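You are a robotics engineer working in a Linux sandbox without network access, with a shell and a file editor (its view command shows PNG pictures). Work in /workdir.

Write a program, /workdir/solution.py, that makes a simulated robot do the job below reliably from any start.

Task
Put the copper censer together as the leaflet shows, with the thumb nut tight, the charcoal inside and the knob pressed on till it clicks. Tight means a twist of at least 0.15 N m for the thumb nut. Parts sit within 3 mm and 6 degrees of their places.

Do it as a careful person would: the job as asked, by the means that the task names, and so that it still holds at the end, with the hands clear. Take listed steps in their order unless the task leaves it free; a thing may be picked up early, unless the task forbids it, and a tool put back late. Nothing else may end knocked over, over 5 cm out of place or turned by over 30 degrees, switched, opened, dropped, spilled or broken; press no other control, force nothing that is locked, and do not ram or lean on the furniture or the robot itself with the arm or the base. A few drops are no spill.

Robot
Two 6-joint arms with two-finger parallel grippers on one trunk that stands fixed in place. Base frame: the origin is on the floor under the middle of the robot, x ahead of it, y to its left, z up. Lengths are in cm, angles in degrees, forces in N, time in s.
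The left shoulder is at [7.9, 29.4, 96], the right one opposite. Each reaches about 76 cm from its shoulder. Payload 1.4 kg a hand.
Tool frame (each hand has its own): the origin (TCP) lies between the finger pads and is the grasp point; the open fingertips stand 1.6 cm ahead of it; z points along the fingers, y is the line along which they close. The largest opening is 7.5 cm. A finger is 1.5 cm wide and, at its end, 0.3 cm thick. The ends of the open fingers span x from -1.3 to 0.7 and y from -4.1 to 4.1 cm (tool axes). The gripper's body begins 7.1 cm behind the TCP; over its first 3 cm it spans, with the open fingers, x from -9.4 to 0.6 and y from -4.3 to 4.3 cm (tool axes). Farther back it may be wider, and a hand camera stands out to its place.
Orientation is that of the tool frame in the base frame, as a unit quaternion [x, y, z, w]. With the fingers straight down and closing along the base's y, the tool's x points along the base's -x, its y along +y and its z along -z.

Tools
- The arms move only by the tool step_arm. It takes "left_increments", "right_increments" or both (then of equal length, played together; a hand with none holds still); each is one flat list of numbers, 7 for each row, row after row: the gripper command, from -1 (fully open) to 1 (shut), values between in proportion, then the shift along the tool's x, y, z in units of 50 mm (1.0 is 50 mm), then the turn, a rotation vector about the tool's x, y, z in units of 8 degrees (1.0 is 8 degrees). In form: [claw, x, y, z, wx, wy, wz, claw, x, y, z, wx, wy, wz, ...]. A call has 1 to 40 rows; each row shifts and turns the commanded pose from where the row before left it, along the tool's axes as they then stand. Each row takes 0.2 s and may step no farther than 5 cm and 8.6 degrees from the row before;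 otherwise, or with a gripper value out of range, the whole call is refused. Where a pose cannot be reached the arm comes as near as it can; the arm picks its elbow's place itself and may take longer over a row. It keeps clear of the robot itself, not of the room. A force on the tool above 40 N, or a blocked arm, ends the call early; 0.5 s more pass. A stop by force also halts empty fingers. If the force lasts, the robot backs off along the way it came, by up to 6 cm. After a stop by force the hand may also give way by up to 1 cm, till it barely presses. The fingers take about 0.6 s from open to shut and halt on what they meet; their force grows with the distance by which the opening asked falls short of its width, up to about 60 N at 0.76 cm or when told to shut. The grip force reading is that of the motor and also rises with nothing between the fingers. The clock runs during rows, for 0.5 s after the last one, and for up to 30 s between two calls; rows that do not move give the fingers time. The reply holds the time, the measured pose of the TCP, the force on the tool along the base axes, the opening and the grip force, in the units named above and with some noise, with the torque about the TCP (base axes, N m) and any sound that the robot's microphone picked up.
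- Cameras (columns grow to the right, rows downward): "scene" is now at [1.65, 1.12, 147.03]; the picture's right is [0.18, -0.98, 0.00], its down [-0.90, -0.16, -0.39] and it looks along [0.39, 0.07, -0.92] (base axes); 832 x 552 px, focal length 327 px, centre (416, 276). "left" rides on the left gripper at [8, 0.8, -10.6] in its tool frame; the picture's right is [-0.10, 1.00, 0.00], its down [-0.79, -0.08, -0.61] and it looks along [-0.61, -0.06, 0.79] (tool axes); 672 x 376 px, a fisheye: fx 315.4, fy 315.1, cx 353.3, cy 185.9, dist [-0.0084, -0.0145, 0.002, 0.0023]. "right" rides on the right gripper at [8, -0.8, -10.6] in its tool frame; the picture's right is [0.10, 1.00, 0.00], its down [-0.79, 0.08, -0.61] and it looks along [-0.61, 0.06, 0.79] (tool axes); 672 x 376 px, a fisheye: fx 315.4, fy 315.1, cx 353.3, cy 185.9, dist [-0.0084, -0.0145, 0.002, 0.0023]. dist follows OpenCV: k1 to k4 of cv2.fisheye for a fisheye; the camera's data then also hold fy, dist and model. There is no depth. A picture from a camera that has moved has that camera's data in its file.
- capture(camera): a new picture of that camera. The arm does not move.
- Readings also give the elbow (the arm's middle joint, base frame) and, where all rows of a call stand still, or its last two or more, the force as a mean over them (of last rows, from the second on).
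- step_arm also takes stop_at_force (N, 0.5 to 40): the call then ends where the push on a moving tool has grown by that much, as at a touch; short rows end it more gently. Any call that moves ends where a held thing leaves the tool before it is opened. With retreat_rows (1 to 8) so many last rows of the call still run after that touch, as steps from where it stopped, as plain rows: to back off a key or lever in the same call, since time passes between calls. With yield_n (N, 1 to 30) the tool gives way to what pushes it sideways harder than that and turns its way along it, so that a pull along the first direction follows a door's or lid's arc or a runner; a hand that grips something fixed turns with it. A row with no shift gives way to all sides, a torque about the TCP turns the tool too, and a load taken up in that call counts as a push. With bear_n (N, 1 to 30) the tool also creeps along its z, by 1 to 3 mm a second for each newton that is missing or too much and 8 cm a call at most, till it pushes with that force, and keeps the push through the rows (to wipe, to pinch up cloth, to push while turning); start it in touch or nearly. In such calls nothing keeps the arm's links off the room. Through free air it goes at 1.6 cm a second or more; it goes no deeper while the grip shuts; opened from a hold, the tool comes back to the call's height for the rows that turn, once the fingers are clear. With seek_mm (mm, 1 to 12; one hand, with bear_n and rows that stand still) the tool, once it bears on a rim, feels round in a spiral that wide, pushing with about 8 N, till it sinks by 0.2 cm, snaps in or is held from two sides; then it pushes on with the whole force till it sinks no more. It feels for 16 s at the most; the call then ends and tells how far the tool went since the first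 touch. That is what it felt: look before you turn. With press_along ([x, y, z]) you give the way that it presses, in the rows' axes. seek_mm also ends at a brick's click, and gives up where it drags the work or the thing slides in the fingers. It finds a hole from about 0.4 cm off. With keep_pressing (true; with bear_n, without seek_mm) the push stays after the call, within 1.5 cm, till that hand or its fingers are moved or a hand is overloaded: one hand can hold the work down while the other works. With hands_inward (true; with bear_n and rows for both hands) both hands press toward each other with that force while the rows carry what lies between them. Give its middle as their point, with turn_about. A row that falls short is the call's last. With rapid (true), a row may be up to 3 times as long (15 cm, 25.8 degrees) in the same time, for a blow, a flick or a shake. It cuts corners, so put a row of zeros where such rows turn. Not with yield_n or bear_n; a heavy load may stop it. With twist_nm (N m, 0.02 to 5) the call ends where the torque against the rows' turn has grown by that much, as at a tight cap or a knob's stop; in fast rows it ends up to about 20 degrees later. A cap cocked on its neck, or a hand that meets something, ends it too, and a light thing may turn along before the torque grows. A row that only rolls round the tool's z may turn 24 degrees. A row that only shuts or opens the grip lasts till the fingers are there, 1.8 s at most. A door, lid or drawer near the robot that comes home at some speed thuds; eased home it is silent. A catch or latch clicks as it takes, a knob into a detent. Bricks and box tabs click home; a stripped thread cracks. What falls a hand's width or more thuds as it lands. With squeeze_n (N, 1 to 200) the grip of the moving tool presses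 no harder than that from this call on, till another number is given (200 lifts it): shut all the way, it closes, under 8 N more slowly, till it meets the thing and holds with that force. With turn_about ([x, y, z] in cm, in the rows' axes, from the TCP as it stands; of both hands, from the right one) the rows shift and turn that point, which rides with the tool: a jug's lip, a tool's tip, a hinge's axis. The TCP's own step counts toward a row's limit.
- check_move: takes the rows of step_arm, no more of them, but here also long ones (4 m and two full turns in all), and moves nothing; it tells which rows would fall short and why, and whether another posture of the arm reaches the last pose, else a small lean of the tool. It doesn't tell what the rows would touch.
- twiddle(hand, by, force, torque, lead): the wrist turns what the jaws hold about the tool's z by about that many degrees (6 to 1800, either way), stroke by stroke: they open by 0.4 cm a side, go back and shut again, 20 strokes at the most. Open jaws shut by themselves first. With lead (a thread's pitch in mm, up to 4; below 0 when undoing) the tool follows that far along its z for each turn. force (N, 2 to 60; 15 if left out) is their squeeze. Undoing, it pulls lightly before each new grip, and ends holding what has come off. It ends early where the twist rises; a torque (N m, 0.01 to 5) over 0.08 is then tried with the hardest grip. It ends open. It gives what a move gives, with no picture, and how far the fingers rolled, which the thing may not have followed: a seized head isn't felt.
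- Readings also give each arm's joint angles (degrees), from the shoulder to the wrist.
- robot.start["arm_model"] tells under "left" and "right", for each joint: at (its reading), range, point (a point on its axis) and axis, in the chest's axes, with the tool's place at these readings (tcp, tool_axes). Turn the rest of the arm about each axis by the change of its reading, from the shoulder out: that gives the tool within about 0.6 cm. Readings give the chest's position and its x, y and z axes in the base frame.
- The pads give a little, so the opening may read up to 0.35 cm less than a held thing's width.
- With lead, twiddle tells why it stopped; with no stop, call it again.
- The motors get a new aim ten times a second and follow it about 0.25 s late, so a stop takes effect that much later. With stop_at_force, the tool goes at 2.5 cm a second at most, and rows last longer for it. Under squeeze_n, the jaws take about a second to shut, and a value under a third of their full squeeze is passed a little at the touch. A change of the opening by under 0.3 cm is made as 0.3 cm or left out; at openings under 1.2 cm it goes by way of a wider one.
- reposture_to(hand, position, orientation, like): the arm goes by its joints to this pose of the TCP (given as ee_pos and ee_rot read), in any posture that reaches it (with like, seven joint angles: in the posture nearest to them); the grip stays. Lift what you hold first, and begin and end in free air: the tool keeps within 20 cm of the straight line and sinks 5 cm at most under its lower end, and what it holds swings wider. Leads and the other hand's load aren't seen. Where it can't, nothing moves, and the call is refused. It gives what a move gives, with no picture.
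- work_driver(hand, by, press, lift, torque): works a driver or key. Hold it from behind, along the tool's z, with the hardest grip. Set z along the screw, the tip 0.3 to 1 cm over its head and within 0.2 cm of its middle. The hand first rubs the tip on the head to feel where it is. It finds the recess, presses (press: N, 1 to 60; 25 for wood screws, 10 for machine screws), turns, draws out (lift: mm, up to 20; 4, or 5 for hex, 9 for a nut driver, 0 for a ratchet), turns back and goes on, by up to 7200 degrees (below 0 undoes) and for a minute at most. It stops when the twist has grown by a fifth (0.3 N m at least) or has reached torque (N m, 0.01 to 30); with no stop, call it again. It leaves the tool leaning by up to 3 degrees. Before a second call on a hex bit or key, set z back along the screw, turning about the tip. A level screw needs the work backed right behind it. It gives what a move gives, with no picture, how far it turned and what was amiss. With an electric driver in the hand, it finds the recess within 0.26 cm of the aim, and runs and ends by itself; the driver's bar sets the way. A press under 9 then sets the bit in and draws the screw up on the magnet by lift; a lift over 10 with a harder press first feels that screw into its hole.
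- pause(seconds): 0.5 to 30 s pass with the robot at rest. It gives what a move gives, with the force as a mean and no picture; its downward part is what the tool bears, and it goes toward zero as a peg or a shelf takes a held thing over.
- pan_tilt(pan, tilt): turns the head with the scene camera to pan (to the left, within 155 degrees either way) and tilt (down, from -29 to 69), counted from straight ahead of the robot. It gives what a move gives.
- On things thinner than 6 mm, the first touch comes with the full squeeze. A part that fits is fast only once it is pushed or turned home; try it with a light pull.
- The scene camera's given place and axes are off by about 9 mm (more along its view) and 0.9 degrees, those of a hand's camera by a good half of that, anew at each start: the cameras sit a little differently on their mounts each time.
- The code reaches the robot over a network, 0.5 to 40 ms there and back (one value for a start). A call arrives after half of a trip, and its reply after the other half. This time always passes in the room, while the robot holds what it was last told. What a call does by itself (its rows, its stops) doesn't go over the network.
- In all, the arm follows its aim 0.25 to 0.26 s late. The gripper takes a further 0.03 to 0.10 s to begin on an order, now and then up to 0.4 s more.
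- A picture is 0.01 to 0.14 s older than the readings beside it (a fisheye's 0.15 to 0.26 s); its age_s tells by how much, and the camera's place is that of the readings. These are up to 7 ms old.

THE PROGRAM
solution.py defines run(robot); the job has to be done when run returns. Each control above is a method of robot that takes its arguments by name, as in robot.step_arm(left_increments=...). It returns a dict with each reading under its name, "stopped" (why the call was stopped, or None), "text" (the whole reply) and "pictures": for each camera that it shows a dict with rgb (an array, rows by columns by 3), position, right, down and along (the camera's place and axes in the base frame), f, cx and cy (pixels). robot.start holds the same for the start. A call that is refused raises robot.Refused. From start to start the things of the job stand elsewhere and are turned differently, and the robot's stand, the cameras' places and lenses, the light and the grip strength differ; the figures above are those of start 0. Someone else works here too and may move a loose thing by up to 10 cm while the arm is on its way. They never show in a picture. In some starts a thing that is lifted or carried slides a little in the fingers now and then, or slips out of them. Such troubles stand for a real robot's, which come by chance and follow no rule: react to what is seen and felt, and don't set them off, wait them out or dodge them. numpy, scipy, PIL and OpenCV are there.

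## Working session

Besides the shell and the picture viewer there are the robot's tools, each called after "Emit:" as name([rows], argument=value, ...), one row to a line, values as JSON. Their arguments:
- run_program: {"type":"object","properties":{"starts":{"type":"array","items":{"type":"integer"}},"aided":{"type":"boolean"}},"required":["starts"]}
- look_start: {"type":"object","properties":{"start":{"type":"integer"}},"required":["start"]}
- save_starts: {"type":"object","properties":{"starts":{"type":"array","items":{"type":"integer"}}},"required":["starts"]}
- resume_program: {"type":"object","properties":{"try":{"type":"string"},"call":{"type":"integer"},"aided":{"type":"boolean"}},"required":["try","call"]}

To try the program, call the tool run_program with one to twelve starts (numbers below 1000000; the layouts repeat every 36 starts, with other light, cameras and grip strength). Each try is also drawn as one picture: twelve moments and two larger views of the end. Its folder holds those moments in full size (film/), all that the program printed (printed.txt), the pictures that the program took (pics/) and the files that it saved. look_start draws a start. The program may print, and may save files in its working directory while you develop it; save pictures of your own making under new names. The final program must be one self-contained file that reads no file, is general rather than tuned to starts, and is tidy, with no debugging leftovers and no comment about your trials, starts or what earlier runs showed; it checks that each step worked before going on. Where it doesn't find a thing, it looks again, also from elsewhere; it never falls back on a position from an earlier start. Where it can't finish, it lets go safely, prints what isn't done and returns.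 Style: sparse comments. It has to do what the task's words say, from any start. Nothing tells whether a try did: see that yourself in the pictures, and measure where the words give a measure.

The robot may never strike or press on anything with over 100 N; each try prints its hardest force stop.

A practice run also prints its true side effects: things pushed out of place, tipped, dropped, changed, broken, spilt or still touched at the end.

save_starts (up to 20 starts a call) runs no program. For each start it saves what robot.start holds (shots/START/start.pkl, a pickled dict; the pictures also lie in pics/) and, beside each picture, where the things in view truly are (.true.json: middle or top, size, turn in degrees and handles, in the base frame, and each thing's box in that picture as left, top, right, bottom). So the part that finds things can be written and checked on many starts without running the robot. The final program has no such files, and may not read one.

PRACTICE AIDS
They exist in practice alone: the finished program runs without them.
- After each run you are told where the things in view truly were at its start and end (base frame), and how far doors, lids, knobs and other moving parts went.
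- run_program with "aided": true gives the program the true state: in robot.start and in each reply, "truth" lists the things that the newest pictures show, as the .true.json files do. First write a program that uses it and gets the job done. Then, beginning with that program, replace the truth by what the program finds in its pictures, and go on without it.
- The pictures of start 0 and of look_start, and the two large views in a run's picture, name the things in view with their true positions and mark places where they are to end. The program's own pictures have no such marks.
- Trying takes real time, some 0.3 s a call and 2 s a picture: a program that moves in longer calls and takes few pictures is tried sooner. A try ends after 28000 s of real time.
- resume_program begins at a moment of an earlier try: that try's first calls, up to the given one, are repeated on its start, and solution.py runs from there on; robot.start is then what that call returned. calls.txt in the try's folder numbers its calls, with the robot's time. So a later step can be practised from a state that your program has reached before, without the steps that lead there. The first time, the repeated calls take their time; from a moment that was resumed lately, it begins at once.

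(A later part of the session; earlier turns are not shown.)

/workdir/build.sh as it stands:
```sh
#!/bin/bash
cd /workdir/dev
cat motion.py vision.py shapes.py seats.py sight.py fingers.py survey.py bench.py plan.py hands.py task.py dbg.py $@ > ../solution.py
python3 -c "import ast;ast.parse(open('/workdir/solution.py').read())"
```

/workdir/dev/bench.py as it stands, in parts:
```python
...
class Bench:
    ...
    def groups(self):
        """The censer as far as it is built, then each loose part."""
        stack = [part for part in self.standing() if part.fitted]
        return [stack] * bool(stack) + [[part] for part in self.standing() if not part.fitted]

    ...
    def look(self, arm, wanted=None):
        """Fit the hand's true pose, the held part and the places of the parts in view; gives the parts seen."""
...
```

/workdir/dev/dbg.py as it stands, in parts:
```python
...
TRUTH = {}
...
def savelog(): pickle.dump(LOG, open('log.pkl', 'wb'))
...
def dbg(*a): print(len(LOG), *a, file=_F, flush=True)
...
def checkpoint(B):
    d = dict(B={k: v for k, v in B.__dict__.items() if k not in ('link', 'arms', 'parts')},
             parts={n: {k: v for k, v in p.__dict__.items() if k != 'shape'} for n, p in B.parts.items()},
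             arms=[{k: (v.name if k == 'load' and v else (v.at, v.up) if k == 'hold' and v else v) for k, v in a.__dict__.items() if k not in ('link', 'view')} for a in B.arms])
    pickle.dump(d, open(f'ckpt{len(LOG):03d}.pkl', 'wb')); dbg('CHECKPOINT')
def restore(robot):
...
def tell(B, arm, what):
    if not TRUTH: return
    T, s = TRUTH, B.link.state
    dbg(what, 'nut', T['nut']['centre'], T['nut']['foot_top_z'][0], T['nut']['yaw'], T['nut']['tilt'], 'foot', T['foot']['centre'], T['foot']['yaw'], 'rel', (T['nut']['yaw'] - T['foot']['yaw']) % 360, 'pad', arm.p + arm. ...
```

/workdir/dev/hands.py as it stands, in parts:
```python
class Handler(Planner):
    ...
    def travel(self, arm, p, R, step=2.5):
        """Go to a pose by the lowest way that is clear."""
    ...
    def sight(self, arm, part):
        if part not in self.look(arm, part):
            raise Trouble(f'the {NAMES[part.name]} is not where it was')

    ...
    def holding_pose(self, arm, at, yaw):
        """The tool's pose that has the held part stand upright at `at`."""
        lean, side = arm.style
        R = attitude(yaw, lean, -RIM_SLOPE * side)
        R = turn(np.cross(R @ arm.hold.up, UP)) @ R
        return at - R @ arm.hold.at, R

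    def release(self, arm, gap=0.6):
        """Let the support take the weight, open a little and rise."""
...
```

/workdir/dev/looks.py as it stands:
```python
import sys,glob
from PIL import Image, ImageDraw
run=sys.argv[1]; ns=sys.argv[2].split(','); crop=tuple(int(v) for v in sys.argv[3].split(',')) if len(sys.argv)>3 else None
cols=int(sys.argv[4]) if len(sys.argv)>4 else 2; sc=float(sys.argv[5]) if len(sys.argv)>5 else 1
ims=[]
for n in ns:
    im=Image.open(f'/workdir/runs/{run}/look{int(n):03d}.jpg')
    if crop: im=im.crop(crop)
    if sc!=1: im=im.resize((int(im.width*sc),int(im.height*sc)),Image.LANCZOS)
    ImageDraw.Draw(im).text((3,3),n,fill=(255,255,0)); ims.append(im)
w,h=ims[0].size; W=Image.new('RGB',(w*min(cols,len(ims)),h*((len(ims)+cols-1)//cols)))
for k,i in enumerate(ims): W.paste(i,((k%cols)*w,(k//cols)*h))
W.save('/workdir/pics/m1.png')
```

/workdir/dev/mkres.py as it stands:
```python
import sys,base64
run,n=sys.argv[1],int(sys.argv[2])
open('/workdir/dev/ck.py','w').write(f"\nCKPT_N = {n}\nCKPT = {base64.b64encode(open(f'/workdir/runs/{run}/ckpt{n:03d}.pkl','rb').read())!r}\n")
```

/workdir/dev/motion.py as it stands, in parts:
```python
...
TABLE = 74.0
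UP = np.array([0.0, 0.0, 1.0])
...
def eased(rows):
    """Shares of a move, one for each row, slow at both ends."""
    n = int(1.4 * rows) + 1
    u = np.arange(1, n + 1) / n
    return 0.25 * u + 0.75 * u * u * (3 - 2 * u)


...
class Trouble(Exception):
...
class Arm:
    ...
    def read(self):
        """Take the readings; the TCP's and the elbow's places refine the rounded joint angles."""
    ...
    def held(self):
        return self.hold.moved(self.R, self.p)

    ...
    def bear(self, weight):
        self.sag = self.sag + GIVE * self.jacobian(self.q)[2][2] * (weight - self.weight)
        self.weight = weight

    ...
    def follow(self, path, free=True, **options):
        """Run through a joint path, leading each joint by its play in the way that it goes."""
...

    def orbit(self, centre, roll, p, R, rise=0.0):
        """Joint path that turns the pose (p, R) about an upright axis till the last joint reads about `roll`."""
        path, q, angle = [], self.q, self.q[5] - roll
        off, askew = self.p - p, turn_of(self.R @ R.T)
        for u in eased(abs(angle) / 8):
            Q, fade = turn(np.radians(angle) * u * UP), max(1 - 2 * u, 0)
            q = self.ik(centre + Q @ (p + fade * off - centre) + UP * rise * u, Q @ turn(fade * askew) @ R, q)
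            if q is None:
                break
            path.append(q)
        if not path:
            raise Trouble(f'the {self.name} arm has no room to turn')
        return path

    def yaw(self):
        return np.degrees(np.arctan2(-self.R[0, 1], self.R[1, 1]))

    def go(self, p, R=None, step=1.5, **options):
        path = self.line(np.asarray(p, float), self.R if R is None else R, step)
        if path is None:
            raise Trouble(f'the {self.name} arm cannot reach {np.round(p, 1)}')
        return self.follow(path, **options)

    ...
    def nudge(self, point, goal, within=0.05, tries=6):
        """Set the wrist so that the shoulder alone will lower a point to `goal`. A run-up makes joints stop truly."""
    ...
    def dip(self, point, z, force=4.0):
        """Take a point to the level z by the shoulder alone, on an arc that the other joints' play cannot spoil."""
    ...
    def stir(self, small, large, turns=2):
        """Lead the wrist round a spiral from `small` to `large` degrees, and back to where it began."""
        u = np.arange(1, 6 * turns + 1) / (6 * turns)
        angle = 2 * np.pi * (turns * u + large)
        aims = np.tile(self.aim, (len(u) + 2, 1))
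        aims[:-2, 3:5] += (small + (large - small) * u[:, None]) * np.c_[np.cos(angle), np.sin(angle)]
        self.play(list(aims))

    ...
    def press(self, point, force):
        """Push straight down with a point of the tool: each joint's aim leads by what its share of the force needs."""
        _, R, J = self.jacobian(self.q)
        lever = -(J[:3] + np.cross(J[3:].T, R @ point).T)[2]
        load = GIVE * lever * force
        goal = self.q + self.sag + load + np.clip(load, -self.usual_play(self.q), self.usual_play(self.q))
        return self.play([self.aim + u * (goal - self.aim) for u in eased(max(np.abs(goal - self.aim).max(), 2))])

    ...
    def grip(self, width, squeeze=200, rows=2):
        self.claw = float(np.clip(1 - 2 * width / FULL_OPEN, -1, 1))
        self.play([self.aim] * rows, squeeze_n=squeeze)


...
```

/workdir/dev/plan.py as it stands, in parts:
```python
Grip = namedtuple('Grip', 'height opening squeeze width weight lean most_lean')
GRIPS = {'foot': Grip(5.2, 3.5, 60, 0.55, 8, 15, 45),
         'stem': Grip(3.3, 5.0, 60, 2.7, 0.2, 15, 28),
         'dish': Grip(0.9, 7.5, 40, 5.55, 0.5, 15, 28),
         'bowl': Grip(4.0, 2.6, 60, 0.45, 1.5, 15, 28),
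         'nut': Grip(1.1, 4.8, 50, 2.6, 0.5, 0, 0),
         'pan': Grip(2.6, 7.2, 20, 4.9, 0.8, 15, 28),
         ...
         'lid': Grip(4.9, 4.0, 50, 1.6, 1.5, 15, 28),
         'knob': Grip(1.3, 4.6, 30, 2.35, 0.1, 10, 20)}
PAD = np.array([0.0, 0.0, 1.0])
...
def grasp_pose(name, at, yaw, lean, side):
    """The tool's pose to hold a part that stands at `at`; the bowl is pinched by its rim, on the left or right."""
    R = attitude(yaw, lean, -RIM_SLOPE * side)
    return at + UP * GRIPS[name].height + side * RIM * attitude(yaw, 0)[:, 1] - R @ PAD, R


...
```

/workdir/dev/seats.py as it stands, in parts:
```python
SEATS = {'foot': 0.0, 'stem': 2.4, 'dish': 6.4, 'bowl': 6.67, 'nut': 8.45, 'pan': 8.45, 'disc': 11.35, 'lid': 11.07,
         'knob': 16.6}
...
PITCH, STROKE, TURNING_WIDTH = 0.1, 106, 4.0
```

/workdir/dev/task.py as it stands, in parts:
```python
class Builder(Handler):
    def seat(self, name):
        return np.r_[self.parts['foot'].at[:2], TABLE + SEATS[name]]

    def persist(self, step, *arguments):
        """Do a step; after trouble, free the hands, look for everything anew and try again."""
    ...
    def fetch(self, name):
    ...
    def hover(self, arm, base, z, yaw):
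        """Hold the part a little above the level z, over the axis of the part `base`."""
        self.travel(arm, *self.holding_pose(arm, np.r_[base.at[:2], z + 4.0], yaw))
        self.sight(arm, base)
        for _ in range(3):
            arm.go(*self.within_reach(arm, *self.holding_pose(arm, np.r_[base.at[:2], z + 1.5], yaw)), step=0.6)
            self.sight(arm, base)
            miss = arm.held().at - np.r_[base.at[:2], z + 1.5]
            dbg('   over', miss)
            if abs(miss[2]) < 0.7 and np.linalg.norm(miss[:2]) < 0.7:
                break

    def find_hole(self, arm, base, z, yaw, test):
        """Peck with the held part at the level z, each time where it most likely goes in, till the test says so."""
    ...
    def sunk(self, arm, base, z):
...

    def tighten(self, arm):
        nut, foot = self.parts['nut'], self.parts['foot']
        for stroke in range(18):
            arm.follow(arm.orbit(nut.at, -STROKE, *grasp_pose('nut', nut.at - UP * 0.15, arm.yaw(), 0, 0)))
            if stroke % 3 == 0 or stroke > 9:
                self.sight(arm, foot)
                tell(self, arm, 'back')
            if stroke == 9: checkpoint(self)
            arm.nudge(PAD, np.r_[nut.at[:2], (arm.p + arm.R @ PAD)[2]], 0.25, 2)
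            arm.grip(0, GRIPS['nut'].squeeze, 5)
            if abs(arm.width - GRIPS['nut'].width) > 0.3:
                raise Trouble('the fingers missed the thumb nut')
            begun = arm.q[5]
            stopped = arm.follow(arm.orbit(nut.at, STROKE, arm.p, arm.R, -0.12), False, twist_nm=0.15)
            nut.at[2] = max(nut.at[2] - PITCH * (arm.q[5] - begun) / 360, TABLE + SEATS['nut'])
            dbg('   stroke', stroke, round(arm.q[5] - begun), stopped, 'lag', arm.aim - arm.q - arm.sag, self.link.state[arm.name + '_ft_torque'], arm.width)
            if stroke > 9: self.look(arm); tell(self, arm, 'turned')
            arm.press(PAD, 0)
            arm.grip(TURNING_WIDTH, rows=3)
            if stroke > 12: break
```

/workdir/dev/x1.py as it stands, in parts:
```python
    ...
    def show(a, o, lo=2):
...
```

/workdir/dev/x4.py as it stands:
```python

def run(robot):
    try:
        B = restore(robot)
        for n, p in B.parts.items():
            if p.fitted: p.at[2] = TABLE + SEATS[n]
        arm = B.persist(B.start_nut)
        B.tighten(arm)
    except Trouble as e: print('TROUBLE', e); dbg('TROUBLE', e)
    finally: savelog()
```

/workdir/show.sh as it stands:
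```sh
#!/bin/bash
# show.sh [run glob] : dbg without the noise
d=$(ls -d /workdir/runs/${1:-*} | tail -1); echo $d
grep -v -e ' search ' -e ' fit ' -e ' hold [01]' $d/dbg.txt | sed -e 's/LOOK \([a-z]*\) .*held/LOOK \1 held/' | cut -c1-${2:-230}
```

```bash
cd /workdir; ./show.sh 024* 250 | grep -v -e ' nudge' -e ' dip ' -e 'LOOK' | tail -n +10
```

```text
209    lift [-0.41 -0.11 -0.29] [-0.03 -0.79  0.39 -0.06  0.12 -0.4 ]
211 travel right [39.65 -4.01 89.46] z 89.67012458517767 margin 0.1 28
212    at [-0.04  0.02  0.09] [ 0.01 -0.43  0.62] sag [-0.17 -0.79  0.39 -0.06  0.12 -0.4 ]
217    over [-0.06  0.06  0.03]
223    peck [0. 0.] -> [0.11 0.01] -0.26
226    pull -0.6904836551462097 0.03155371080340785
231 back nut [39.6, -3.9, 83.8] 83.1 -90.0 0 foot [39.6, -3.9, 78.7] -21.0 rel 291.0 pad [-0.15 -0.33 10.13] tilt [-0.26  0.51] w 3.96
235    stroke 0 190 None lag [-0.38 -2.2   1.67 -1.5  -0.81  1.34] [0.17, -0.19, 0.08] 2.52
240    stroke 1 190 None lag [-0.56 -2.2   1.39 -1.04 -0.37  0.93] [0.0, -0.25, 0.1] 2.55
245    stroke 2 189 None lag [-0.4  -1.67  0.46 -0.17  0.49  0.86] [-0.14, 0.29, 0.06] 2.58
250 back nut [39.7, -4.0, 83.6] 82.9 25.0 0 foot [39.7, -4.0, 78.7] -22.0 rel 47.0 pad [ 0.1  -0.15  9.83] tilt [ 0.29 -0.17] w 3.99
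252    stroke 3 188 None lag [-0.26 -2.04  1.01 -0.77 -0.14  1.59] [0.16, -0.24, 0.06] 2.55
257    stroke 4 188 None lag [-0.43 -1.97  1.02 -0.95 -0.42  1.13] [0.05, -0.23, 0.06] 2.55
262    stroke 5 189 None lag [-0.25 -1.94  0.92 -1.08 -0.27  0.95] [0.0, 0.01, 0.11] 2.58
267 back nut [39.7, -4.1, 83.4] 82.7 146.0 0 foot [39.7, -4.1, 78.7] -24.0 rel 170.0 pad [ 0.11 -0.    9.88] tilt [ 0.29 -0.02] w 3.99
269    stroke 6 188 None lag [-0.44 -1.58  0.55 -0.53 -0.71  0.8 ] [-0.15, 0.08, 0.09] 2.55
274    stroke 7 188 None lag [-0.32 -1.32  0.08 -0.06 -0.68  1.  ] [-0.04, -0.15, 0.07] 2.55
279    stroke 8 189 None lag [-0.39 -1.48  0.36 -0.44 -1.06  0.9 ] [-0.18, 0.05, 0.07] 2.58
284 back nut [39.7, -4.1, 83.3] 82.6 -95.0 0 foot [39.7, -4.1, 78.7] -25.0 rel 290.0 pad [-0.04 -0.04  9.69] tilt [0.15 0.1 ] w 3.99
284 CHECKPOINT
286    stroke 9 189 None lag [-0.42 -1.34  0.3  -0.47 -0.67  0.89] [-0.26, 0.23, 0.09] 2.55
291 back nut [39.7, -4.2, 83.2] 82.5 65.0 0 foot [39.7, -4.2, 78.7] -26.0 rel 91.0 pad [-0.03  0.02  9.45] tilt [ 0.02 -0.01] w 3.96
293   ! step_arm stopped in row 20 (right hand): the torque grew by the amount asked; the commanded pose is now the measured one {'stopped in row 20 (right hand)': 'the torque grew by the amount asked; the commanded pose is now the measured one'}
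293    stroke 10 102 stopped in row 20 (right hand): the torque grew by the amount asked; the commanded pose is now the measured one lag [ 0.  0. -0. -0. -0.  0.] [0.0, -0.07, -0.25] 2.55
295 turned nut [39.7, -4.4, 83.2] 82.5 -44.0 0 foot [39.7, -4.4, 78.7] -40.0 rel 356.0 pad [0.09 0.02 9.45] tilt [ 0.46 -0.5 ] w 2.55
300 back nut [39.7, -4.4, 83.2] 82.5 -44.0 0 foot [39.7, -4.4, 78.7] -40.0 rel 356.0 pad [-0.2  -0.    9.39] tilt [-1.01 -0.05] w 4.05
302   ! step_arm stopped in row 21 (right hand): the torque grew by the amount asked; the commanded pose is now the measured one {'stopped in row 21 (right hand)': 'the torque grew by the amount asked; the commanded pose is now the measured one'}
302    stroke 11 102 stopped in row 21 (right hand): the torque grew by the amount asked; the commanded pose is now the measured one lag [ 0. -0.  0.  0. -0.  0.] [0.04, -0.05, -0.12] 2.55
304 turned nut [39.4, -4.7, 83.2] 82.5 -151.0 0 foot [39.4, -4.7, 78.7] -140.0 rel 349.0 pad [0.19 0.07 9.36] tilt [-0.01 -0.09] w 2.55
309 back nut [39.4, -4.7, 83.2] 82.5 -151.0 0 foot [39.4, -4.7, 78.7] -140.0 rel 349.0 pad [-0.26 -0.15  9.18] tilt [-0.85  0.06] w 3.96
312   ! step_arm stopped in row 4 (right hand): the torque grew by the amount asked; the commanded pose is now the measured one {'stopped in row 4 (right hand)': 'the torque grew by the amount asked; the commanded pose is now the measured one'}
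312    stroke 12 4 stopped in row 4 (right hand): the torque grew by the amount asked; the commanded pose is now the measured one lag [ 0. -0.  0.  0. -0.  0.] [0.0, 0.1, -0.21] 2.58
314 turned nut [39.4, -4.8, 83.2] 82.5 -154.0 0 foot [39.4, -4.8, 78.7] -143.0 rel 349.0 pad [0.06 0.05 9.17] tilt [-0.08  0.5 ] w 2.58
319 back nut [39.4, -4.8, 83.2] 82.5 -154.0 0 foot [39.4, -4.8, 78.7] -143.0 rel 349.0 pad [-0.17 -0.03  9.18] tilt [-0.55 -0.23] w 3.96
321   ! step_arm stopped in row 5 (right hand): the torque grew by the amount asked; the commanded pose is now the measured one {'stopped in row 5 (right hand)': 'the torque grew by the amount asked; the commanded pose is now the measured one'}
321    stroke 13 7 stopped in row 5 (right hand): the torque grew by the amount asked; the commanded pose is now the measured one lag [ 0. -0.  0.  0. -0.  0.] [0.21, -0.09, -0.11] 2.58
323 turned nut [39.2, -4.8, 83.2] 82.5 -161.0 0 foot [39.2, -4.8, 78.7] -150.0 rel 349.0 pad [-0.08  0.09  9.21] tilt [-0.2  -0.09] w 2.58
```

```bash
cd /workdir; python3 dev/mkres.py 024_start32 284; python3 - <<'EOF'
s=open('/workdir/dev/task.py').read()
a=s.index("    def tighten(")
s=s[:a]+'''    def stroke(self, arm, reach, look, force, torque):
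        """Roll back, grip the nut and turn it while pressing down; tells whether the twist rose to `torque`."""
        nut = self.parts['nut']
        arm.follow(arm.orbit(nut.at, -reach, *grasp_pose('nut', nut.at - UP * 0.15, arm.yaw(), 0, 0)))
        if look:
            self.sight(arm, self.parts['foot'])
        arm.nudge(PAD, np.r_[nut.at[:2], (arm.p + arm.R @ PAD)[2]], 0.25, 2)
        arm.grip(0, GRIPS['nut'].squeeze, 5)
        if abs(arm.width - GRIPS['nut'].width) > 0.3:
            raise Trouble('the fingers missed the thumb nut')
        if force:
            arm.press(PAD, force)
            arm.bear(-force)
            dbg('   pressed', arm.aim - arm.q, self.link.state[arm.name + '_wrist_force']); self.look(arm); tell(self, arm, 'pressed')
        begun = arm.q[5]
        path = arm.orbit(nut.at, reach, arm.p, arm.R, -0.12, 3 if force else 8)
        stopped = arm.follow(path, False, twist_nm=torque)
        nut.at[2] = max(nut.at[2] - PITCH * (arm.q[5] - begun) / 360, TABLE + SEATS['nut'])
        dbg('   stroke', round(arm.q[5] - begun), stopped, 'lag', arm.aim - arm.q - arm.sag, self.link.state[arm.name + '_ft_torque'], arm.width)
        arm.bear(0)
        arm.press(PAD, 0)
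        arm.grip(TURNING_WIDTH, rows=3)
        return 'torque grew' in (stopped or '')
'''
open('/workdir/dev/task.py','w').write(s)
s=open('/workdir/dev/motion.py').read()
s=s.replace("def orbit(self, centre, roll, p, R, rise=0.0):","def orbit(self, centre, roll, p, R, rise=0.0, step=8):").replace("eased(abs(angle) / 8):","eased(abs(angle) / step):")
open('/workdir/dev/motion.py','w').write(s)
open('/workdir/dev/x4.py','w').write('''
def run(robot):
    try:
        B = restore(robot); arm = B.arms[1]
        def st(*a):
            r = B.stroke(arm, *a); B.look(arm); tell(B, arm, f'AFTER {a} {r}'); return r
        st(25, True, 15, 0.35)
        for k in range(4):
            if st(STROKE, True, 0, 0.12): break
        st(25, True, 0, 0.35)
        st(25, True, 10, 0.35)
        st(25, True, 15, 0.35)
        checkpoint(B)
        st(25, True, 20, 0.5)
        st(25, True, 25, 1.5)
    except Trouble as e: print('TROUBLE', e); dbg('TROUBLE', e)
    finally: savelog()
''')
EOF
./build.sh ck.py x4.py
```

```text
(no output)
```

Emit:
resume_program(try="024_start32", call=284, aided=true)

```text
start 32: the program ran to its end; ended at 551 s after 3 calls; force stops 0; side effects: censer bowl is still touched; picture: runs/025_start32/film.png
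truly, at the start (base frame, cm): onyx censer foot middle [49.3, -2.3, 78.7], turned -26.0 degrees; turned stem middle [37.2, 25.1, 76.0], turned -97.0 degrees; brass ash dish middle [40.1, 10.9, 74.6], turned -162.0 degrees; copper bowl middle [57.2, 16.6, 76.5], turned -3.0 degrees; iron fire pan middle [41.2, -20.0, 75.6], turned 174.0 degrees; charcoal disc middle [51.2, -19.5, 74.6], turned -118.0 degrees; pierced lid middle [55.8, -30.7, 77.2], turned -43.0 degrees; thumb nut middle [34.1, -22.6, 74.7], turned -8.0 degrees; wooden knob middle [48.6, 15.1, 75.2], turned -136.0 degrees
truly, at the end (base frame, cm): onyx censer foot middle [40.2, -8.8, 78.7], turned -92.0 degrees; turned stem middle [40.1, -8.8, 78.4], turned -65.0 degrees; brass ash dish middle [39.8, 11.1, 74.6], turned -158.0 degrees; copper bowl middle [40.2, -8.8, 82.9], turned -130.0 degrees; iron fire pan middle [41.2, -20.0, 75.6], turned 174.0 degrees; charcoal disc middle [51.2, -19.5, 74.6], turned -118.0 degrees; pierced lid middle [55.8, -30.7, 77.2], turned -43.0 degrees; thumb nut middle [40.6, -10.3, 82.9], turned 121.0 degrees; wooden knob middle [48.6, 15.1, 75.2], turned -136.0 degrees; leaflet middle [74.2, -4.0, 87.3], turned -90.0 degrees
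TROUBLE the foot is not where it was
```

```bash
cd /workdir; ./show.sh 025* 250 | grep -v -e ' nudge' -e ' dip ' -e 'LOOK' -e 'torque grew by the amount asked; the commanded pose is now the measured one {'
```

```text
/workdir/runs/025_start32
287 TROUBLE the foot is not where it was
```

```bash
cd /workdir; python3 dev/mkres.py 018_start32 197; python3 - <<'EOF'
s=open('/workdir/dev/task.py').read()
s=s.replace("""        self.travel(arm, *self.holding_pose(arm, np.r_[base.at[:2], z + 4.0], yaw))
""","""        top = max(part.at[2] + part.shape.height for part in self.groups()[0])
        self.travel(arm, *self.holding_pose(arm, np.r_[base.at[:2], max(z + 4.0, top + 2.0)], yaw))
""")
s+='''
    def tighten(self, arm):
        for stroke in range(20):
            if self.stroke(arm, STROKE, stroke % 3 == 0, 0, 0.12) and self.stroke(arm, 25, True, 15, 0.35):
                return
        raise Trouble('the thumb nut does not get tight')

    def set_in(self, name, base):
        """Stand a part in the middle of the one below it."""
        arm, yaw = self.fetch(name)
        part, base, z = arm.load, self.parts[base], TABLE + SEATS[name]
        self.hover(arm, base, z, yaw)
        for attempt in range(8):
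            arm.nudge(arm.hold.at, np.r_[base.at[:2], z], 0.06, 4)
            arm.dip(arm.hold.at, z - 0.7, 2)
            self.sight(arm, base)
            miss = arm.held().at - np.r_[base.at[:2], z]
            dbg('   set', miss, TRUTH.get(name))
            if np.linalg.norm(miss[:2]) < 0.1 + 0.02 * attempt and miss[2] < 0.3:
                break
            arm.dip(arm.hold.at, z + 1.0)
        part.at, part.fitted = self.seat(name), True
        self.release(arm, 0.35)
        self.look(arm)
        dbg('   true', TRUTH.get(name), TRUTH.get('foot'))
        checkpoint(self)

    def put_lid(self):
        arm, yaw = self.fetch('lid')
        lid, bowl = arm.load, self.parts['bowl']
        z = bowl.at[2] + bowl.shape.height
        self.hover(arm, bowl, z, yaw)
        def test(arm, base, z):
            self.sight(arm, base); dbg('   lid', arm.held().at - np.r_[base.at[:2], z], TRUTH.get('lid'), TRUTH.get('foot')['centre'])
            r = self.sunk(arm, base, z); dbg('   lid', r, TRUTH.get('lid'))
            return r
        self.find_hole(arm, bowl, z, yaw, test)
        lid.at, lid.fitted = self.seat('lid'), True
        self.release(arm)
        self.look(arm)
        dbg('   true', TRUTH.get('lid'), TRUTH.get('foot'))
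        checkpoint(self)

    def press_knob(self):
        arm, yaw = self.fetch('knob')
        knob, lid = arm.load, self.parts['lid']
        z = lid.at[2] + lid.shape.height
        self.hover(arm, lid, z, yaw)
        checkpoint(self)
        def test(arm, base, z):
            self.sight(arm, base); dbg('   knob', arm.held().at - np.r_[base.at[:2], z], TRUTH.get('knob'), TRUTH.get('lid')['centre'])
            arm.stir(1.0, 1.8)
            self.sight(arm, base); dbg('   knob', arm.held().at - np.r_[base.at[:2], z], TRUTH.get('knob'), TRUTH.get('lid')['centre'])
            if TRUTH['knob']['foot_top_z'][0] > z - 0.12: return False
            for f in (6, 12, 18, 24, 30):
                arm.press(arm.hold.at, f)
                self.sight(arm, base); dbg('   press', f, arm.held().at - np.r_[base.at[:2], z], TRUTH.get('knob'), TRUTH.get('lid')['centre'], self.link.state[arm.name + '_wrist_force'])
            return True
        self.find_hole(arm, lid, z, yaw, test)
        knob.at, knob.fitted = self.seat('knob'), True
        self.release(arm)
        self.look(arm)
        dbg('   true', TRUTH.get('knob'), TRUTH.get('lid'))
'''
open('/workdir/dev/task.py','w').write(s)
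s=open('/workdir/dev/plan.py').read()
s=s.replace("'knob': Grip(1.3, 4.6, 30","'knob': Grip(1.3, 4.6, 60")
open('/workdir/dev/plan.py','w').write(s)
open('/workdir/dev/x4.py','w').write('''
def run(robot):
    try:
        B = restore(robot)
        for n, p in B.parts.items():
            if p.fitted: p.at[2] = TABLE + SEATS[n]
        arm = B.persist(B.start_nut)
        def st(*a):
            r = B.stroke(arm, *a)
            if a[1]: B.look(arm); tell(B, arm, f'AFTER {a} {r}')
            return r
        st(STROKE, True, 0, 0.12)
        st(25, True, 15, 0.35)
        for k in range(15):
            if st(STROKE, k % 3 == 0 or k > 8, 0, 0.12): break
        st(25, True, 0, 0.35)
        st(25, True, 10, 0.35)
        st(25, True, 15, 0.35)
        st(25, True, 20, 0.5)
        arm.go(arm.p + 5 * UP)
        checkpoint(B)
        B.persist(B.set_in, 'pan', 'bowl')
        B.persist(B.set_in, 'disc', 'pan')
        B.persist(B.put_lid)
        B.persist(B.press_knob)
    except Trouble as e: print('TROUBLE', e); dbg('TROUBLE', e)
    finally: savelog()
''')
EOF
./build.sh ck.py x4.py
```

```text
Traceback (most recent call last):
  File "/workdir/dev/mkres.py", line 3, in <module>
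    open('/workdir/dev/ck.py','w').write(f"\nCKPT_N = {n}\nCKPT = {base64.b64encode(open(f'/workdir/runs/{run}/ckpt{n:03d}.pkl','rb').read())!r}\n")
                                                                                    ~~~~^^^^^^^^^^^^^^^^^^^^^^^^^^^^^^^^^^^^^^^^^^^^^
FileNotFoundError: [Errno 2] No such file or directory: '/workdir/runs/018_start32/ckpt197.pkl'
```

Emit:
resume_program(try="018_start32", call=197, aided=true)

```text
start 32: the program crashed; ended at 291 s after 0 calls; force stops 0; side effects: none; picture: runs/026_start32/film.png
truly, at the start (base frame, cm): onyx censer foot middle [49.3, -2.3, 78.7], turned -26.0 degrees; turned stem middle [37.2, 25.1, 76.0], turned -97.0 degrees; brass ash dish middle [40.1, 10.9, 74.6], turned -162.0 degrees; copper bowl middle [57.2, 16.6, 76.5], turned -3.0 degrees; iron fire pan middle [41.2, -20.0, 75.6], turned 174.0 degrees; charcoal disc middle [51.2, -19.5, 74.6], turned -118.0 degrees; pierced lid middle [55.8, -30.7, 77.2], turned -43.0 degrees; thumb nut middle [34.1, -22.6, 74.7], turned -8.0 degrees; wooden knob middle [48.6, 15.1, 75.2], turned -136.0 degrees
truly, at the end (base frame, cm): onyx censer foot middle [39.6, -3.9, 78.7], turned -20.0 degrees; turned stem middle [39.6, -3.9, 78.4], turned -133.0 degrees; brass ash dish middle [39.7, -3.9, 81.0], turned -176.0 degrees; copper bowl middle [39.6, -3.9, 83.2], turned -35.0 degrees; iron fire pan middle [41.2, -20.0, 75.6], turned 174.0 degrees; charcoal disc middle [51.2, -19.5, 74.6], turned -118.0 degrees; pierced lid middle [55.8, -30.7, 77.2], turned -43.0 degrees; thumb nut middle [34.1, -22.6, 74.7], turned -8.0 degrees; wooden knob middle [48.6, 15.1, 75.2], turned -136.0 degrees; leaflet middle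 [74.2, -4.0, 87.3], turned -90.0 degrees
Traceback (most recent call last):
  File "solution.py", line 1499, in run
    B = restore(robot)
  File "solution.py", line 1482, in restore
    d = pickle.loads(base64.b64decode(CKPT)); B = Builder.__new__(Builder); B.__dict__.update(d['B'])
                                      ^^^^
NameError: name 'CKPT' is not defined
```

```bash
cd /workdir; ./show.sh 026* 330 | grep -v -e ' nudge' -e ' dip ' -e 'LOOK' -e 'torque grew by the amount asked; the commanded pose is now the measured one {' -e ' miss ' -e '  at ' | sed -e "s/'size': [^]]*], //g" -e "s/'name': '[a-z ]*', //g" -e 's/; the commanded pose is now the measured one//' | tail -n +5
```

```text
(no output)
```

```bash
cd /workdir; ls runs/018_start32/*.pkl runs/017_start32/*.pkl; python3 - <<'EOF'
s=open('/workdir/runs/024_start32/solution.py').read()
i=s.index('\nCKPT_N'); j=s.index('\n', s.index('\nCKPT = ')+1)
open('/workdir/dev/ck.py','w').write(s[i:j+1]); open('/workdir/dev/ck_018_197.py','w').write(s[i:j+1])
EOF
cut -c1-40 dev/ck.py; ./build.sh ck.py x4.py
```

```text
runs/017_start32/ckpt090.pkl
runs/017_start32/ckpt113.pkl
runs/017_start32/log.pkl
runs/018_start32/ckpt111.pkl
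runs/018_start32/ckpt142.pkl
runs/018_start32/ckpt165.pkl
runs/018_start32/ckpt198.pkl
runs/018_start32/log.pkl

CKPT_N = 197
CKPT = b'gASVkRoAAAAAAAB9lCiMAUKUfZQojAd
```

Emit:
resume_program(try="018_start32", call=197, aided=true)

```text
start 32: the program ran to its end; ended at 862 s after 322 calls; force stops 0; side effects: none; picture: runs/027_start32/film.png
truly, at the start (base frame, cm): onyx censer foot middle [49.3, -2.3, 78.7], turned -26.0 degrees; turned stem middle [37.2, 25.1, 76.0], turned -97.0 degrees; brass ash dish middle [40.1, 10.9, 74.6], turned -162.0 degrees; copper bowl middle [57.2, 16.6, 76.5], turned -3.0 degrees; iron fire pan middle [41.2, -20.0, 75.6], turned 174.0 degrees; charcoal disc middle [51.2, -19.5, 74.6], turned -118.0 degrees; pierced lid middle [55.8, -30.7, 77.2], turned -43.0 degrees; thumb nut middle [34.1, -22.6, 74.7], turned -8.0 degrees; wooden knob middle [48.6, 15.1, 75.2], turned -136.0 degrees
truly, at the end (base frame, cm): onyx censer foot middle [39.6, -3.9, 78.7], turned -22.0 degrees; copper bowl middle [39.6, -3.9, 83.2], turned -35.0 degrees; iron fire pan middle [39.6, -4.1, 84.1], turned -170.0 degrees; charcoal disc middle [39.5, -4.1, 85.8], turned -98.0 degrees; pierced lid middle [39.6, -3.9, 88.3], turned -4.0 degrees; wooden knob middle [39.6, -3.9, 92.0], turned -162.0 degrees; leaflet middle [74.2, -4.0, 87.3], turned -90.0 degrees
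```

```bash
cd /workdir; cat > sh2.sh <<'EOF'
#!/bin/bash
./show.sh "$1" ${2:-330} | grep -v -e ' nudge' -e ' dip ' -e 'LOOK' -e 'torque grew by the amount asked; the commanded pose is now the measured one {' -e ' miss ' -e '  at ' -e ' lift ' | sed -e "s/'size': [^]]*], //g" -e "s/'name': '[a-z ]*', //g" -e 's/; the commanded pose is now the measured one//' -e 's/np.float64//g'
EOF
chmod +x sh2.sh; ./sh2.sh '027*' | tail -n +5
```

```text
208    width 2.58 moved [ 0.    0.01 -0.08]
211 travel right [39.7  -4.   89.75] z 89.59980474709198 margin 0.2 27
217    over [ 0.03 -0.16  0.08]
224    peck [0. 0.] -> [-0.15  0.07] -0.45
227    pull -0.6369090172350695 0.06325755222852081
235    stroke 190 None lag [-0.45 -1.75  1.01 -0.93 -0.82  1.07] [0.09, -0.24, 0.04] 2.55
239 AFTER (106, True, 0, 0.12) False nut [39.7, -3.9, 83.7] 83.0 69.0 0 foot [39.7, -3.9, 78.7] -22.0 rel 91.0 pad [0.05 0.06 9.96] tilt [-0.34 -1.91] w 3.96
244    pressed [ 0.    6.06  2.34 -2.39 -1.2   0.08] [-3.1, -3.2, 17.0]
246 pressed nut [39.7, -3.9, 83.7] 83.0 70.0 0 foot [39.7, -3.9, 78.7] -22.0 rel 92.0 pad [0.12 0.02 9.5 ] tilt [-0.05  0.4 ] w 2.55
247    stroke 39 None lag [-0.25 -1.73  2.14 -2.13  0.81  1.01] [-0.08, -0.1, 0.06] 2.55
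251 AFTER (25, True, 15, 0.35) False nut [39.7, -3.9, 83.7] 83.0 27.0 0 foot [39.7, -3.9, 78.7] -22.0 rel 49.0 pad [-0.01 -0.05  9.53] tilt [-0.28 -0.15] w 4.05
256    stroke 193 None lag [-0.29 -1.87  1.02 -0.58 -0.41  1.36] [0.02, -0.21, 0.07] 2.55
260 AFTER (106, True, 0, 0.12) False nut [39.7, -3.9, 83.6] 82.9 -176.0 0 foot [39.7, -3.9, 78.7] -22.0 rel 206.0 pad [ 0.16 -0.14  9.8 ] tilt [ 0.02 -1.22] w 3.96
265    stroke 190 None lag [-0.05 -1.64  0.99 -0.3  -2.26  0.54] [-0.33, 0.1, 0.09] 2.52
271    stroke 189 None lag [-0.18 -1.93  1.42 -0.9  -2.23  0.48] [-0.16, 0.04, 0.09] 2.58
279    stroke 12 stopped in row 5 (right hand): the torque grew by the amount asked lag [-0.  0.  0.  0.  0.  0.] [0.16, -0.16, -0.05] 2.58
283 AFTER (106, True, 0, 0.12) True nut [39.6, -3.9, 83.5] 82.8 128.0 0 foot [39.6, -3.9, 78.7] -22.0 rel 150.0 pad [0.06 0.11 9.61] tilt [-0.63 -0.11] w 3.99
288    stroke 48 None lag [-0.53 -1.85  1.46 -1.13 -0.56  1.56] [-0.07, -0.16, 0.07] 2.58
292 AFTER (25, True, 0, 0.35) False nut [39.6, -3.9, 83.5] 82.8 75.0 0 foot [39.6, -3.9, 78.7] -22.0 rel 97.0 pad [0.18 0.08 9.44] tilt [-0.32 -0.8 ] w 3.99
298    pressed [-0.03  3.93  1.8  -1.86 -1.45  0.96] [-2.6, -2.8, 13.0]
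300 pressed nut [39.6, -3.9, 83.5] 82.8 75.0 0 foot [39.6, -3.9, 78.7] -22.0 rel 97.0 pad [ 0.03 -0.08  9.49] tilt [-0.36  0.11] w 2.55
301    stroke 43 None lag [-0.38 -2.04  2.31 -2.29  0.32  1.08] [-0.01, -0.12, 0.09] 2.55
305 AFTER (25, True, 10, 0.35) False nut [39.6, -3.9, 83.5] 82.8 28.0 0 foot [39.6, -3.9, 78.7] -22.0 rel 50.0 pad [-0.04 -0.02  9.48] tilt [-0.89 -0.05] w 4.05
310    pressed [ 0.13  5.3   2.94 -3.15 -2.7   1.18] [-1.4, -0.4, 19.3]
312 pressed nut [39.6, -3.9, 83.5] 82.8 28.0 0 foot [39.6, -3.9, 78.7] -22.0 rel 50.0 pad [-0.08 -0.23  9.65] tilt [-0.76  0.28] w 2.61
313    stroke 42 None lag [-0.27 -1.68  2.05 -2.28  0.65  0.84] [-0.24, -0.12, 0.1] 2.61
317 AFTER (25, True, 15, 0.35) False nut [39.6, -3.9, 83.5] 82.8 -18.0 0 foot [39.6, -3.9, 78.7] -22.0 rel 4.0 pad [-0.45  0.3   9.73] tilt [-1.97  1.65] w 3.99
324    pressed [ 0.05  6.69  3.75 -3.62 -2.95  1.19] [-0.3, -1.9, 22.6]
327 pressed nut [39.6, -3.9, 83.5] 82.8 -16.0 0 foot [39.6, -3.9, 78.7] -22.0 rel 6.0 pad [0.11 0.08 9.23] tilt [-0.72 -0.32] w 2.55
328    stroke 41 None lag [ 0.05 -1.87  2.37 -2.75  0.77  1.22] [-0.14, -0.28, 0.05] 2.55
332 AFTER (25, True, 20, 0.5) False nut [39.6, -3.9, 83.5] 82.8 -62.0 0 foot [39.6, -3.9, 78.7] -22.0 rel 320.0 pad [-0.02  0.68  9.53] tilt [-3.45  3.16] w 4.05
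333 CHECKPOINT
333 PICK pan (15, 0, (15.416564740841729), (37.575339665793294)) right
333 travel right [ 40.86 -20.38  82.54] z 90.53592582628906 margin 0.4 26
343    width 4.89 moved [0.23 0.08 0.12]
346 travel right [39.72 -3.96 91.34] z 92.26611218815442 margin 0.5 20
352    hold again 0.43445271253585815 0.29 [-0.32 -0.02  0.29] [-3.59 -0.33  1.11]
352    over [-0.48  0.01  0.2 ]
358    set [ 0.1  -0.13 -0.06] {'centre': [39.7, -3.9, 84.1], 'yaw': -165.0, 'tilt': 0, 'foot_top_z': [82.5, 85.8]}
364    set [-0.13  0.11 -0.03] {'centre': [39.5, -3.7, 84.1], 'yaw': -165.0, 'tilt': 0, 'foot_top_z': [82.5, 85.8]}
369    set [-0.15  0.01 -0.02] {'centre': [39.5, -3.8, 84.1], 'yaw': -165.0, 'tilt': 0, 'foot_top_z': [82.5, 85.8]}
377    set [ 0.06 -0.05 -0.07] {'centre': [39.6, -3.9, 84.1], 'yaw': -165.0, 'tilt': 0, 'foot_top_z': [82.5, 85.8]}
382    true {'centre': [39.6, -3.9, 84.1], 'yaw': -165.0, 'tilt': 0, 'foot_top_z': [82.5, 85.8]} {'centre': [39.6, -3.9, 78.7], 'yaw': -22.0, 'tilt': 0, 'foot_top_z': [74.0, 83.3]}
382 CHECKPOINT
382 PICK disc (15, 0, (12.953474184275887), (37.65095983470955)) right
382 travel right [ 50.87 -19.68  80.55] z 90.54592582628906 margin 0.7 23
393    width 3.21 moved [-0.13 -0.02 -0.1 ]
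396 travel right [39.5  -4.24 91.36] z 88.23127244451807 margin 0.1 19
402    over [-0.18  0.01 -0.35]
406    set [ 0.07 -0.11 -0.23] {'centre': [39.6, -3.9, 85.9], 'yaw': -94.0, 'tilt': 1, 'foot_top_z': [85.2, 86.6]}
411    set [-0.1   0.1   0.12] {'centre': [39.5, -3.8, 86.2], 'yaw': -94.0, 'tilt': 1, 'foot_top_z': [85.5, 86.9]}
417    set [-0.11  0.06  0.2 ] {'centre': [39.5, -3.8, 86.2], 'yaw': -94.0, 'tilt': 1, 'foot_top_z': [85.5, 86.9]}
423    true {'centre': [39.5, -4.1, 85.8], 'yaw': -99.0, 'tilt': 0, 'foot_top_z': [85.2, 86.5]} {'centre': [39.6, -3.9, 78.7], 'yaw': -22.0, 'tilt': 0, 'foot_top_z': [74.0, 83.3]}
423 CHECKPOINT
423 PICK lid (15, 0, (-0.9876141717230142), (37.36075716186546)) right
423 travel right [ 55.67 -30.86  85.74] z 91.73592582628908 margin 1.0 26
434    width 1.62 moved [ 0.07 -0.03 -0.07]
437 travel right [39.65 -4.33 95.45] z 93.58790749721713 margin 0.1 27
443    over [0.64 0.43 0.16]
447    over [ 0.03  0.04 -0.06]
454    peck [0. 0.] -> [-0.12 -0.1 ] -0.56
456    lid [-0.02  0.01 -0.53] {'centre': [39.8, -3.7, 88.4], 'yaw': -4.0, 'tilt': 2, 'foot_top_z': [84.9, 91.8]} [39.6, -3.9, 78.7]
458    in [-0.02  0.   -0.51]
458    lid True {'centre': [39.8, -3.7, 88.4], 'yaw': -4.0, 'tilt': 2, 'foot_top_z': [84.9, 91.8]}
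463    true {'centre': [39.5, -3.9, 88.3], 'yaw': -4.0, 'tilt': 0, 'foot_top_z': [85.1, 91.6]} {'centre': [39.6, -3.9, 78.7], 'yaw': -22.0, 'tilt': 0, 'foot_top_z': [74.0, 83.3]}
463 CHECKPOINT
463 PICK knob (14, 0, (-19.340345543704736), (-45.54101996111707)) left
463 travel right [ 20. -50. 100.] z 96.31034336511513 margin 0.6 24
464 travel left [48.42 15.11 81.77] z 81.77029572627599 margin 3.1 29
477    width 2.34 moved [ 0.06 -0.07  0.24]
480 travel left [39.35 -4.18 97.96] z 94.90021158036666 margin 0.5 25
486    over [ 0.02 -0.45 -0.16]
486 CHECKPOINT
494    peck [0. 0.] -> [-0.07 -0.05] 0.04
496    knob [0.07 0.13 0.09] {'centre': [39.6, -3.8, 92.8], 'yaw': -162.0, 'tilt': 3, 'foot_top_z': [91.5, 94.2]} [39.6, -4.0, 88.4]
497   ! step_arm None {'heard': 'snap'}
499    knob [ 0.   -0.04 -0.8 ] {'centre': [39.5, -3.9, 92.0], 'yaw': -162.0, 'tilt': 1, 'foot_top_z': [90.7, 93.2]} [39.5, -3.9, 88.3]
502    press 6 [ 0.02 -0.08 -0.8 ] {'centre': [39.4, -3.9, 92.0], 'yaw': -162.0, 'tilt': 1, 'foot_top_z': [90.7, 93.2]} [39.5, -3.9, 88.3] [-1.4, 2.5, 10.2]
505    press 12 [ 0.   -0.05 -0.8 ] {'centre': [39.5, -3.9, 91.9], 'yaw': -162.0, 'tilt': 1, 'foot_top_z': [90.7, 93.2]} [39.5, -3.9, 88.3] [-2.8, 2.9, 16.8]
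508    press 18 [ 0.05 -0.09 -0.77] {'centre': [39.6, -4.0, 91.9], 'yaw': -162.0, 'tilt': 1, 'foot_top_z': [90.7, 93.2]} [39.6, -4.0, 88.3] [-3.9, 4.1, 23.7]
511    press 24 [ 0.16 -0.17 -0.87] {'centre': [39.6, -4.1, 91.9], 'yaw': -162.0, 'tilt': 1, 'foot_top_z': [90.7, 93.2]} [39.6, -4.0, 88.3] [-1.9, 2.5, 28.1]
512   ! step_arm stopped in row 4 (left hand): the arm was blocked {'stops so far': 1, 'stopped in row 4 (left hand)': 'the arm was blocked; the commanded pose is now the measured one'}
513   ! pause None {'stops so far': 1}
514    press 30 [-0.14  0.11 -0.01] {'centre': [39.7, -4.1, 92.0], 'yaw': -162.0, 'tilt': 1, 'foot_top_z': [90.7, 93.2]} [39.6, -4.0, 88.4] [1.0, -0.2, 3.7]
515   ! step_arm None {'stops so far': 1}
516   ! step_arm None {'stops so far': 1}
517   ! step_arm None {'stops so far': 1}
518   ! pause None {'stops so far': 1}
519    true {'centre': [39.6, -3.9, 92.0], 'yaw': -162.0, 'tilt': 0, 'foot_top_z': [90.7, 93.2]} {'centre': [39.6, -3.9, 88.3], 'yaw': -4.0, 'tilt': 0, 'foot_top_z': [85.1, 91.6]}
```

```bash
cd /workdir; ./show.sh '027*' 260 | awk '$1>=396 && $1<=423' | cut -c1-240; ls runs/027_start32/look* | tail -n 45 | sed 's/.*look//; s/.jpg//' | tr '\n' ' '; python3 dev/looks.py 027_start32 352,377,382,402,406,417,423,447,456,463,486,499 380,150,1000,752 4 0.6
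```

```text
396 LOOK right held disc at [ 51.29 -19.63  76.23] up [-0.81 -0.45] tilt 0.9/0 err [-0.02 -0.13 -0.03] rel-foot est [ 11.52 -15.69] err [-0.19 -0.1 ]
396 travel right [39.5  -4.24 91.36] z 88.23127244451807 margin 0.1 19
397    at [-0.33 -0.2  -0.21] [-0.2  -0.07  0.66] sag [-0.2  -1.09  0.78 -0.32 -0.45  1.26]
399 LOOK right held disc at [39.55 -3.92 88.94] up [-0.64  0.72] tilt 1.0/1 err [ 0.14 -0.21 -0.12] rel-foot est [-0.11  0.16] err [ 0.08 -0.04]
402 LOOK right held disc at [39.61 -4.13 86.5 ] up [0.49 0.47] tilt 0.7/2 err [ 0.22 -0.23 -0.16] rel-foot est [-0.12 -0.02] err [ 0.09 -0.01]
402    over [-0.18  0.01 -0.35]
403       nudge [-0.94  0.36] -> [ 0.08 -0.12] stiff [1.   1.21]
404       dip 0.4568972300733094 aim-q 0.7914709884947655 sag -1.3390504904399754 play 1.4871087102559448
406 LOOK right held disc at [39.87 -4.23 85.12] up [0.51 1.73] tilt 1.8/1 err [ 0.27 -0.32 -0.14] rel-foot est [ 0.13 -0.13] err [ 0.14 -0.11]
406    set [ 0.07 -0.11 -0.23] {'name': 'charcoal disc', 'centre': [39.6, -3.9, 85.9], 'size': [3.3, 3.3, 1.3], 'yaw': -94.0, 'tilt': 1, 'foot_top_z': [85.2, 86.6]}
407       dip -0.09145700575898275 aim-q -2.905471360371976 sag -1.3390504904399754 play 1.4955692133941325
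408       nudge [ 0.   -0.17] -> [-0.09  0.03] stiff [1.   1.26]
409       dip 0.8137029679641614 aim-q 1.306591817054283 sag -1.3390504904399754 play 1.485508324589545
411 LOOK right held disc at [39.65 -4.   85.47] up [1.   0.78] tilt 1.3/1 err [ 0.16 -0.19 -0.09] rel-foot est [-0.04  0.07] err [ 0.08 -0.02]
411    set [-0.1   0.1   0.12] {'name': 'charcoal disc', 'centre': [39.5, -3.8, 86.2], 'size': [3.3, 3.3, 1.3], 'yaw': -94.0, 'tilt': 1, 'foot_top_z': [85.5, 86.9]}
412       dip -0.10238714930862614 aim-q -2.9700597375993993 sag -1.3390504904399754 play 1.491515499634932
413       nudge [-0.    0.61] -> [-0.08 -0.26] stiff [1.   1.22]
414       nudge [-0.   -0.26] -> [-0.07 -0.03] stiff [1.   1.26]
415       dip 0.8535425973350925 aim-q 1.3456608399183878 sag -1.3390504904399754 play 1.4856032037940767
417 LOOK right held disc at [39.69 -4.06 85.55] up [1.05 0.47] tilt 1.2/1 err [ 0.2  -0.25 -0.01] rel-foot est [-0.04  0.03] err [ 0.07 -0.06]
417    set [-0.11  0.06  0.2 ] {'name': 'charcoal disc', 'centre': [39.5, -3.8, 86.2], 'size': [3.3, 3.3, 1.3], 'yaw': -94.0, 'tilt': 1, 'foot_top_z': [85.5, 86.9]}
423 LOOK right p [39.13 -4.44 89.77] shift [-0.    0.08  0.1 ] twist [-1.37 -0.67  0.35] foot[ 0.27 -0.24] stem[ 0.27 -0.24] dish[ 0.27 -0.24] bowl[ 0.27 -0.24] nut[ 0.27 -0.24] pan[0.33 0.04] disc[0.35 0.01] 
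423    true {'name': 'charcoal disc', 'centre': [39.5, -4.1, 85.8], 'size': [3.3, 3.3, 1.3], 'yaw': -99.0, 'tilt': 0, 'foot_top_z': [85.2, 86.5]} {'name': 'onyx censer foot', 'centre': [39.6, -3.9, 78.7], 'size': [11.2, 11.2, 9.3], 'yaw': -
423 CHECKPOINT
423 PICK lid (15, 0, np.float64(-0.9876141717230142), np.float64(37.36075716186546)) right
423 travel right [ 55.67 -30.86  85.74] z 91.73592582628908 margin 1.0 26
336 339 342 346 349 352 358 364 369 377 382 386 389 392 396 399 402 406 411 417 423 427 430 433 437 440 443 447 456 458 463 467 470 473 480 483 486 496 499 502 505 508 511 514 519 
```

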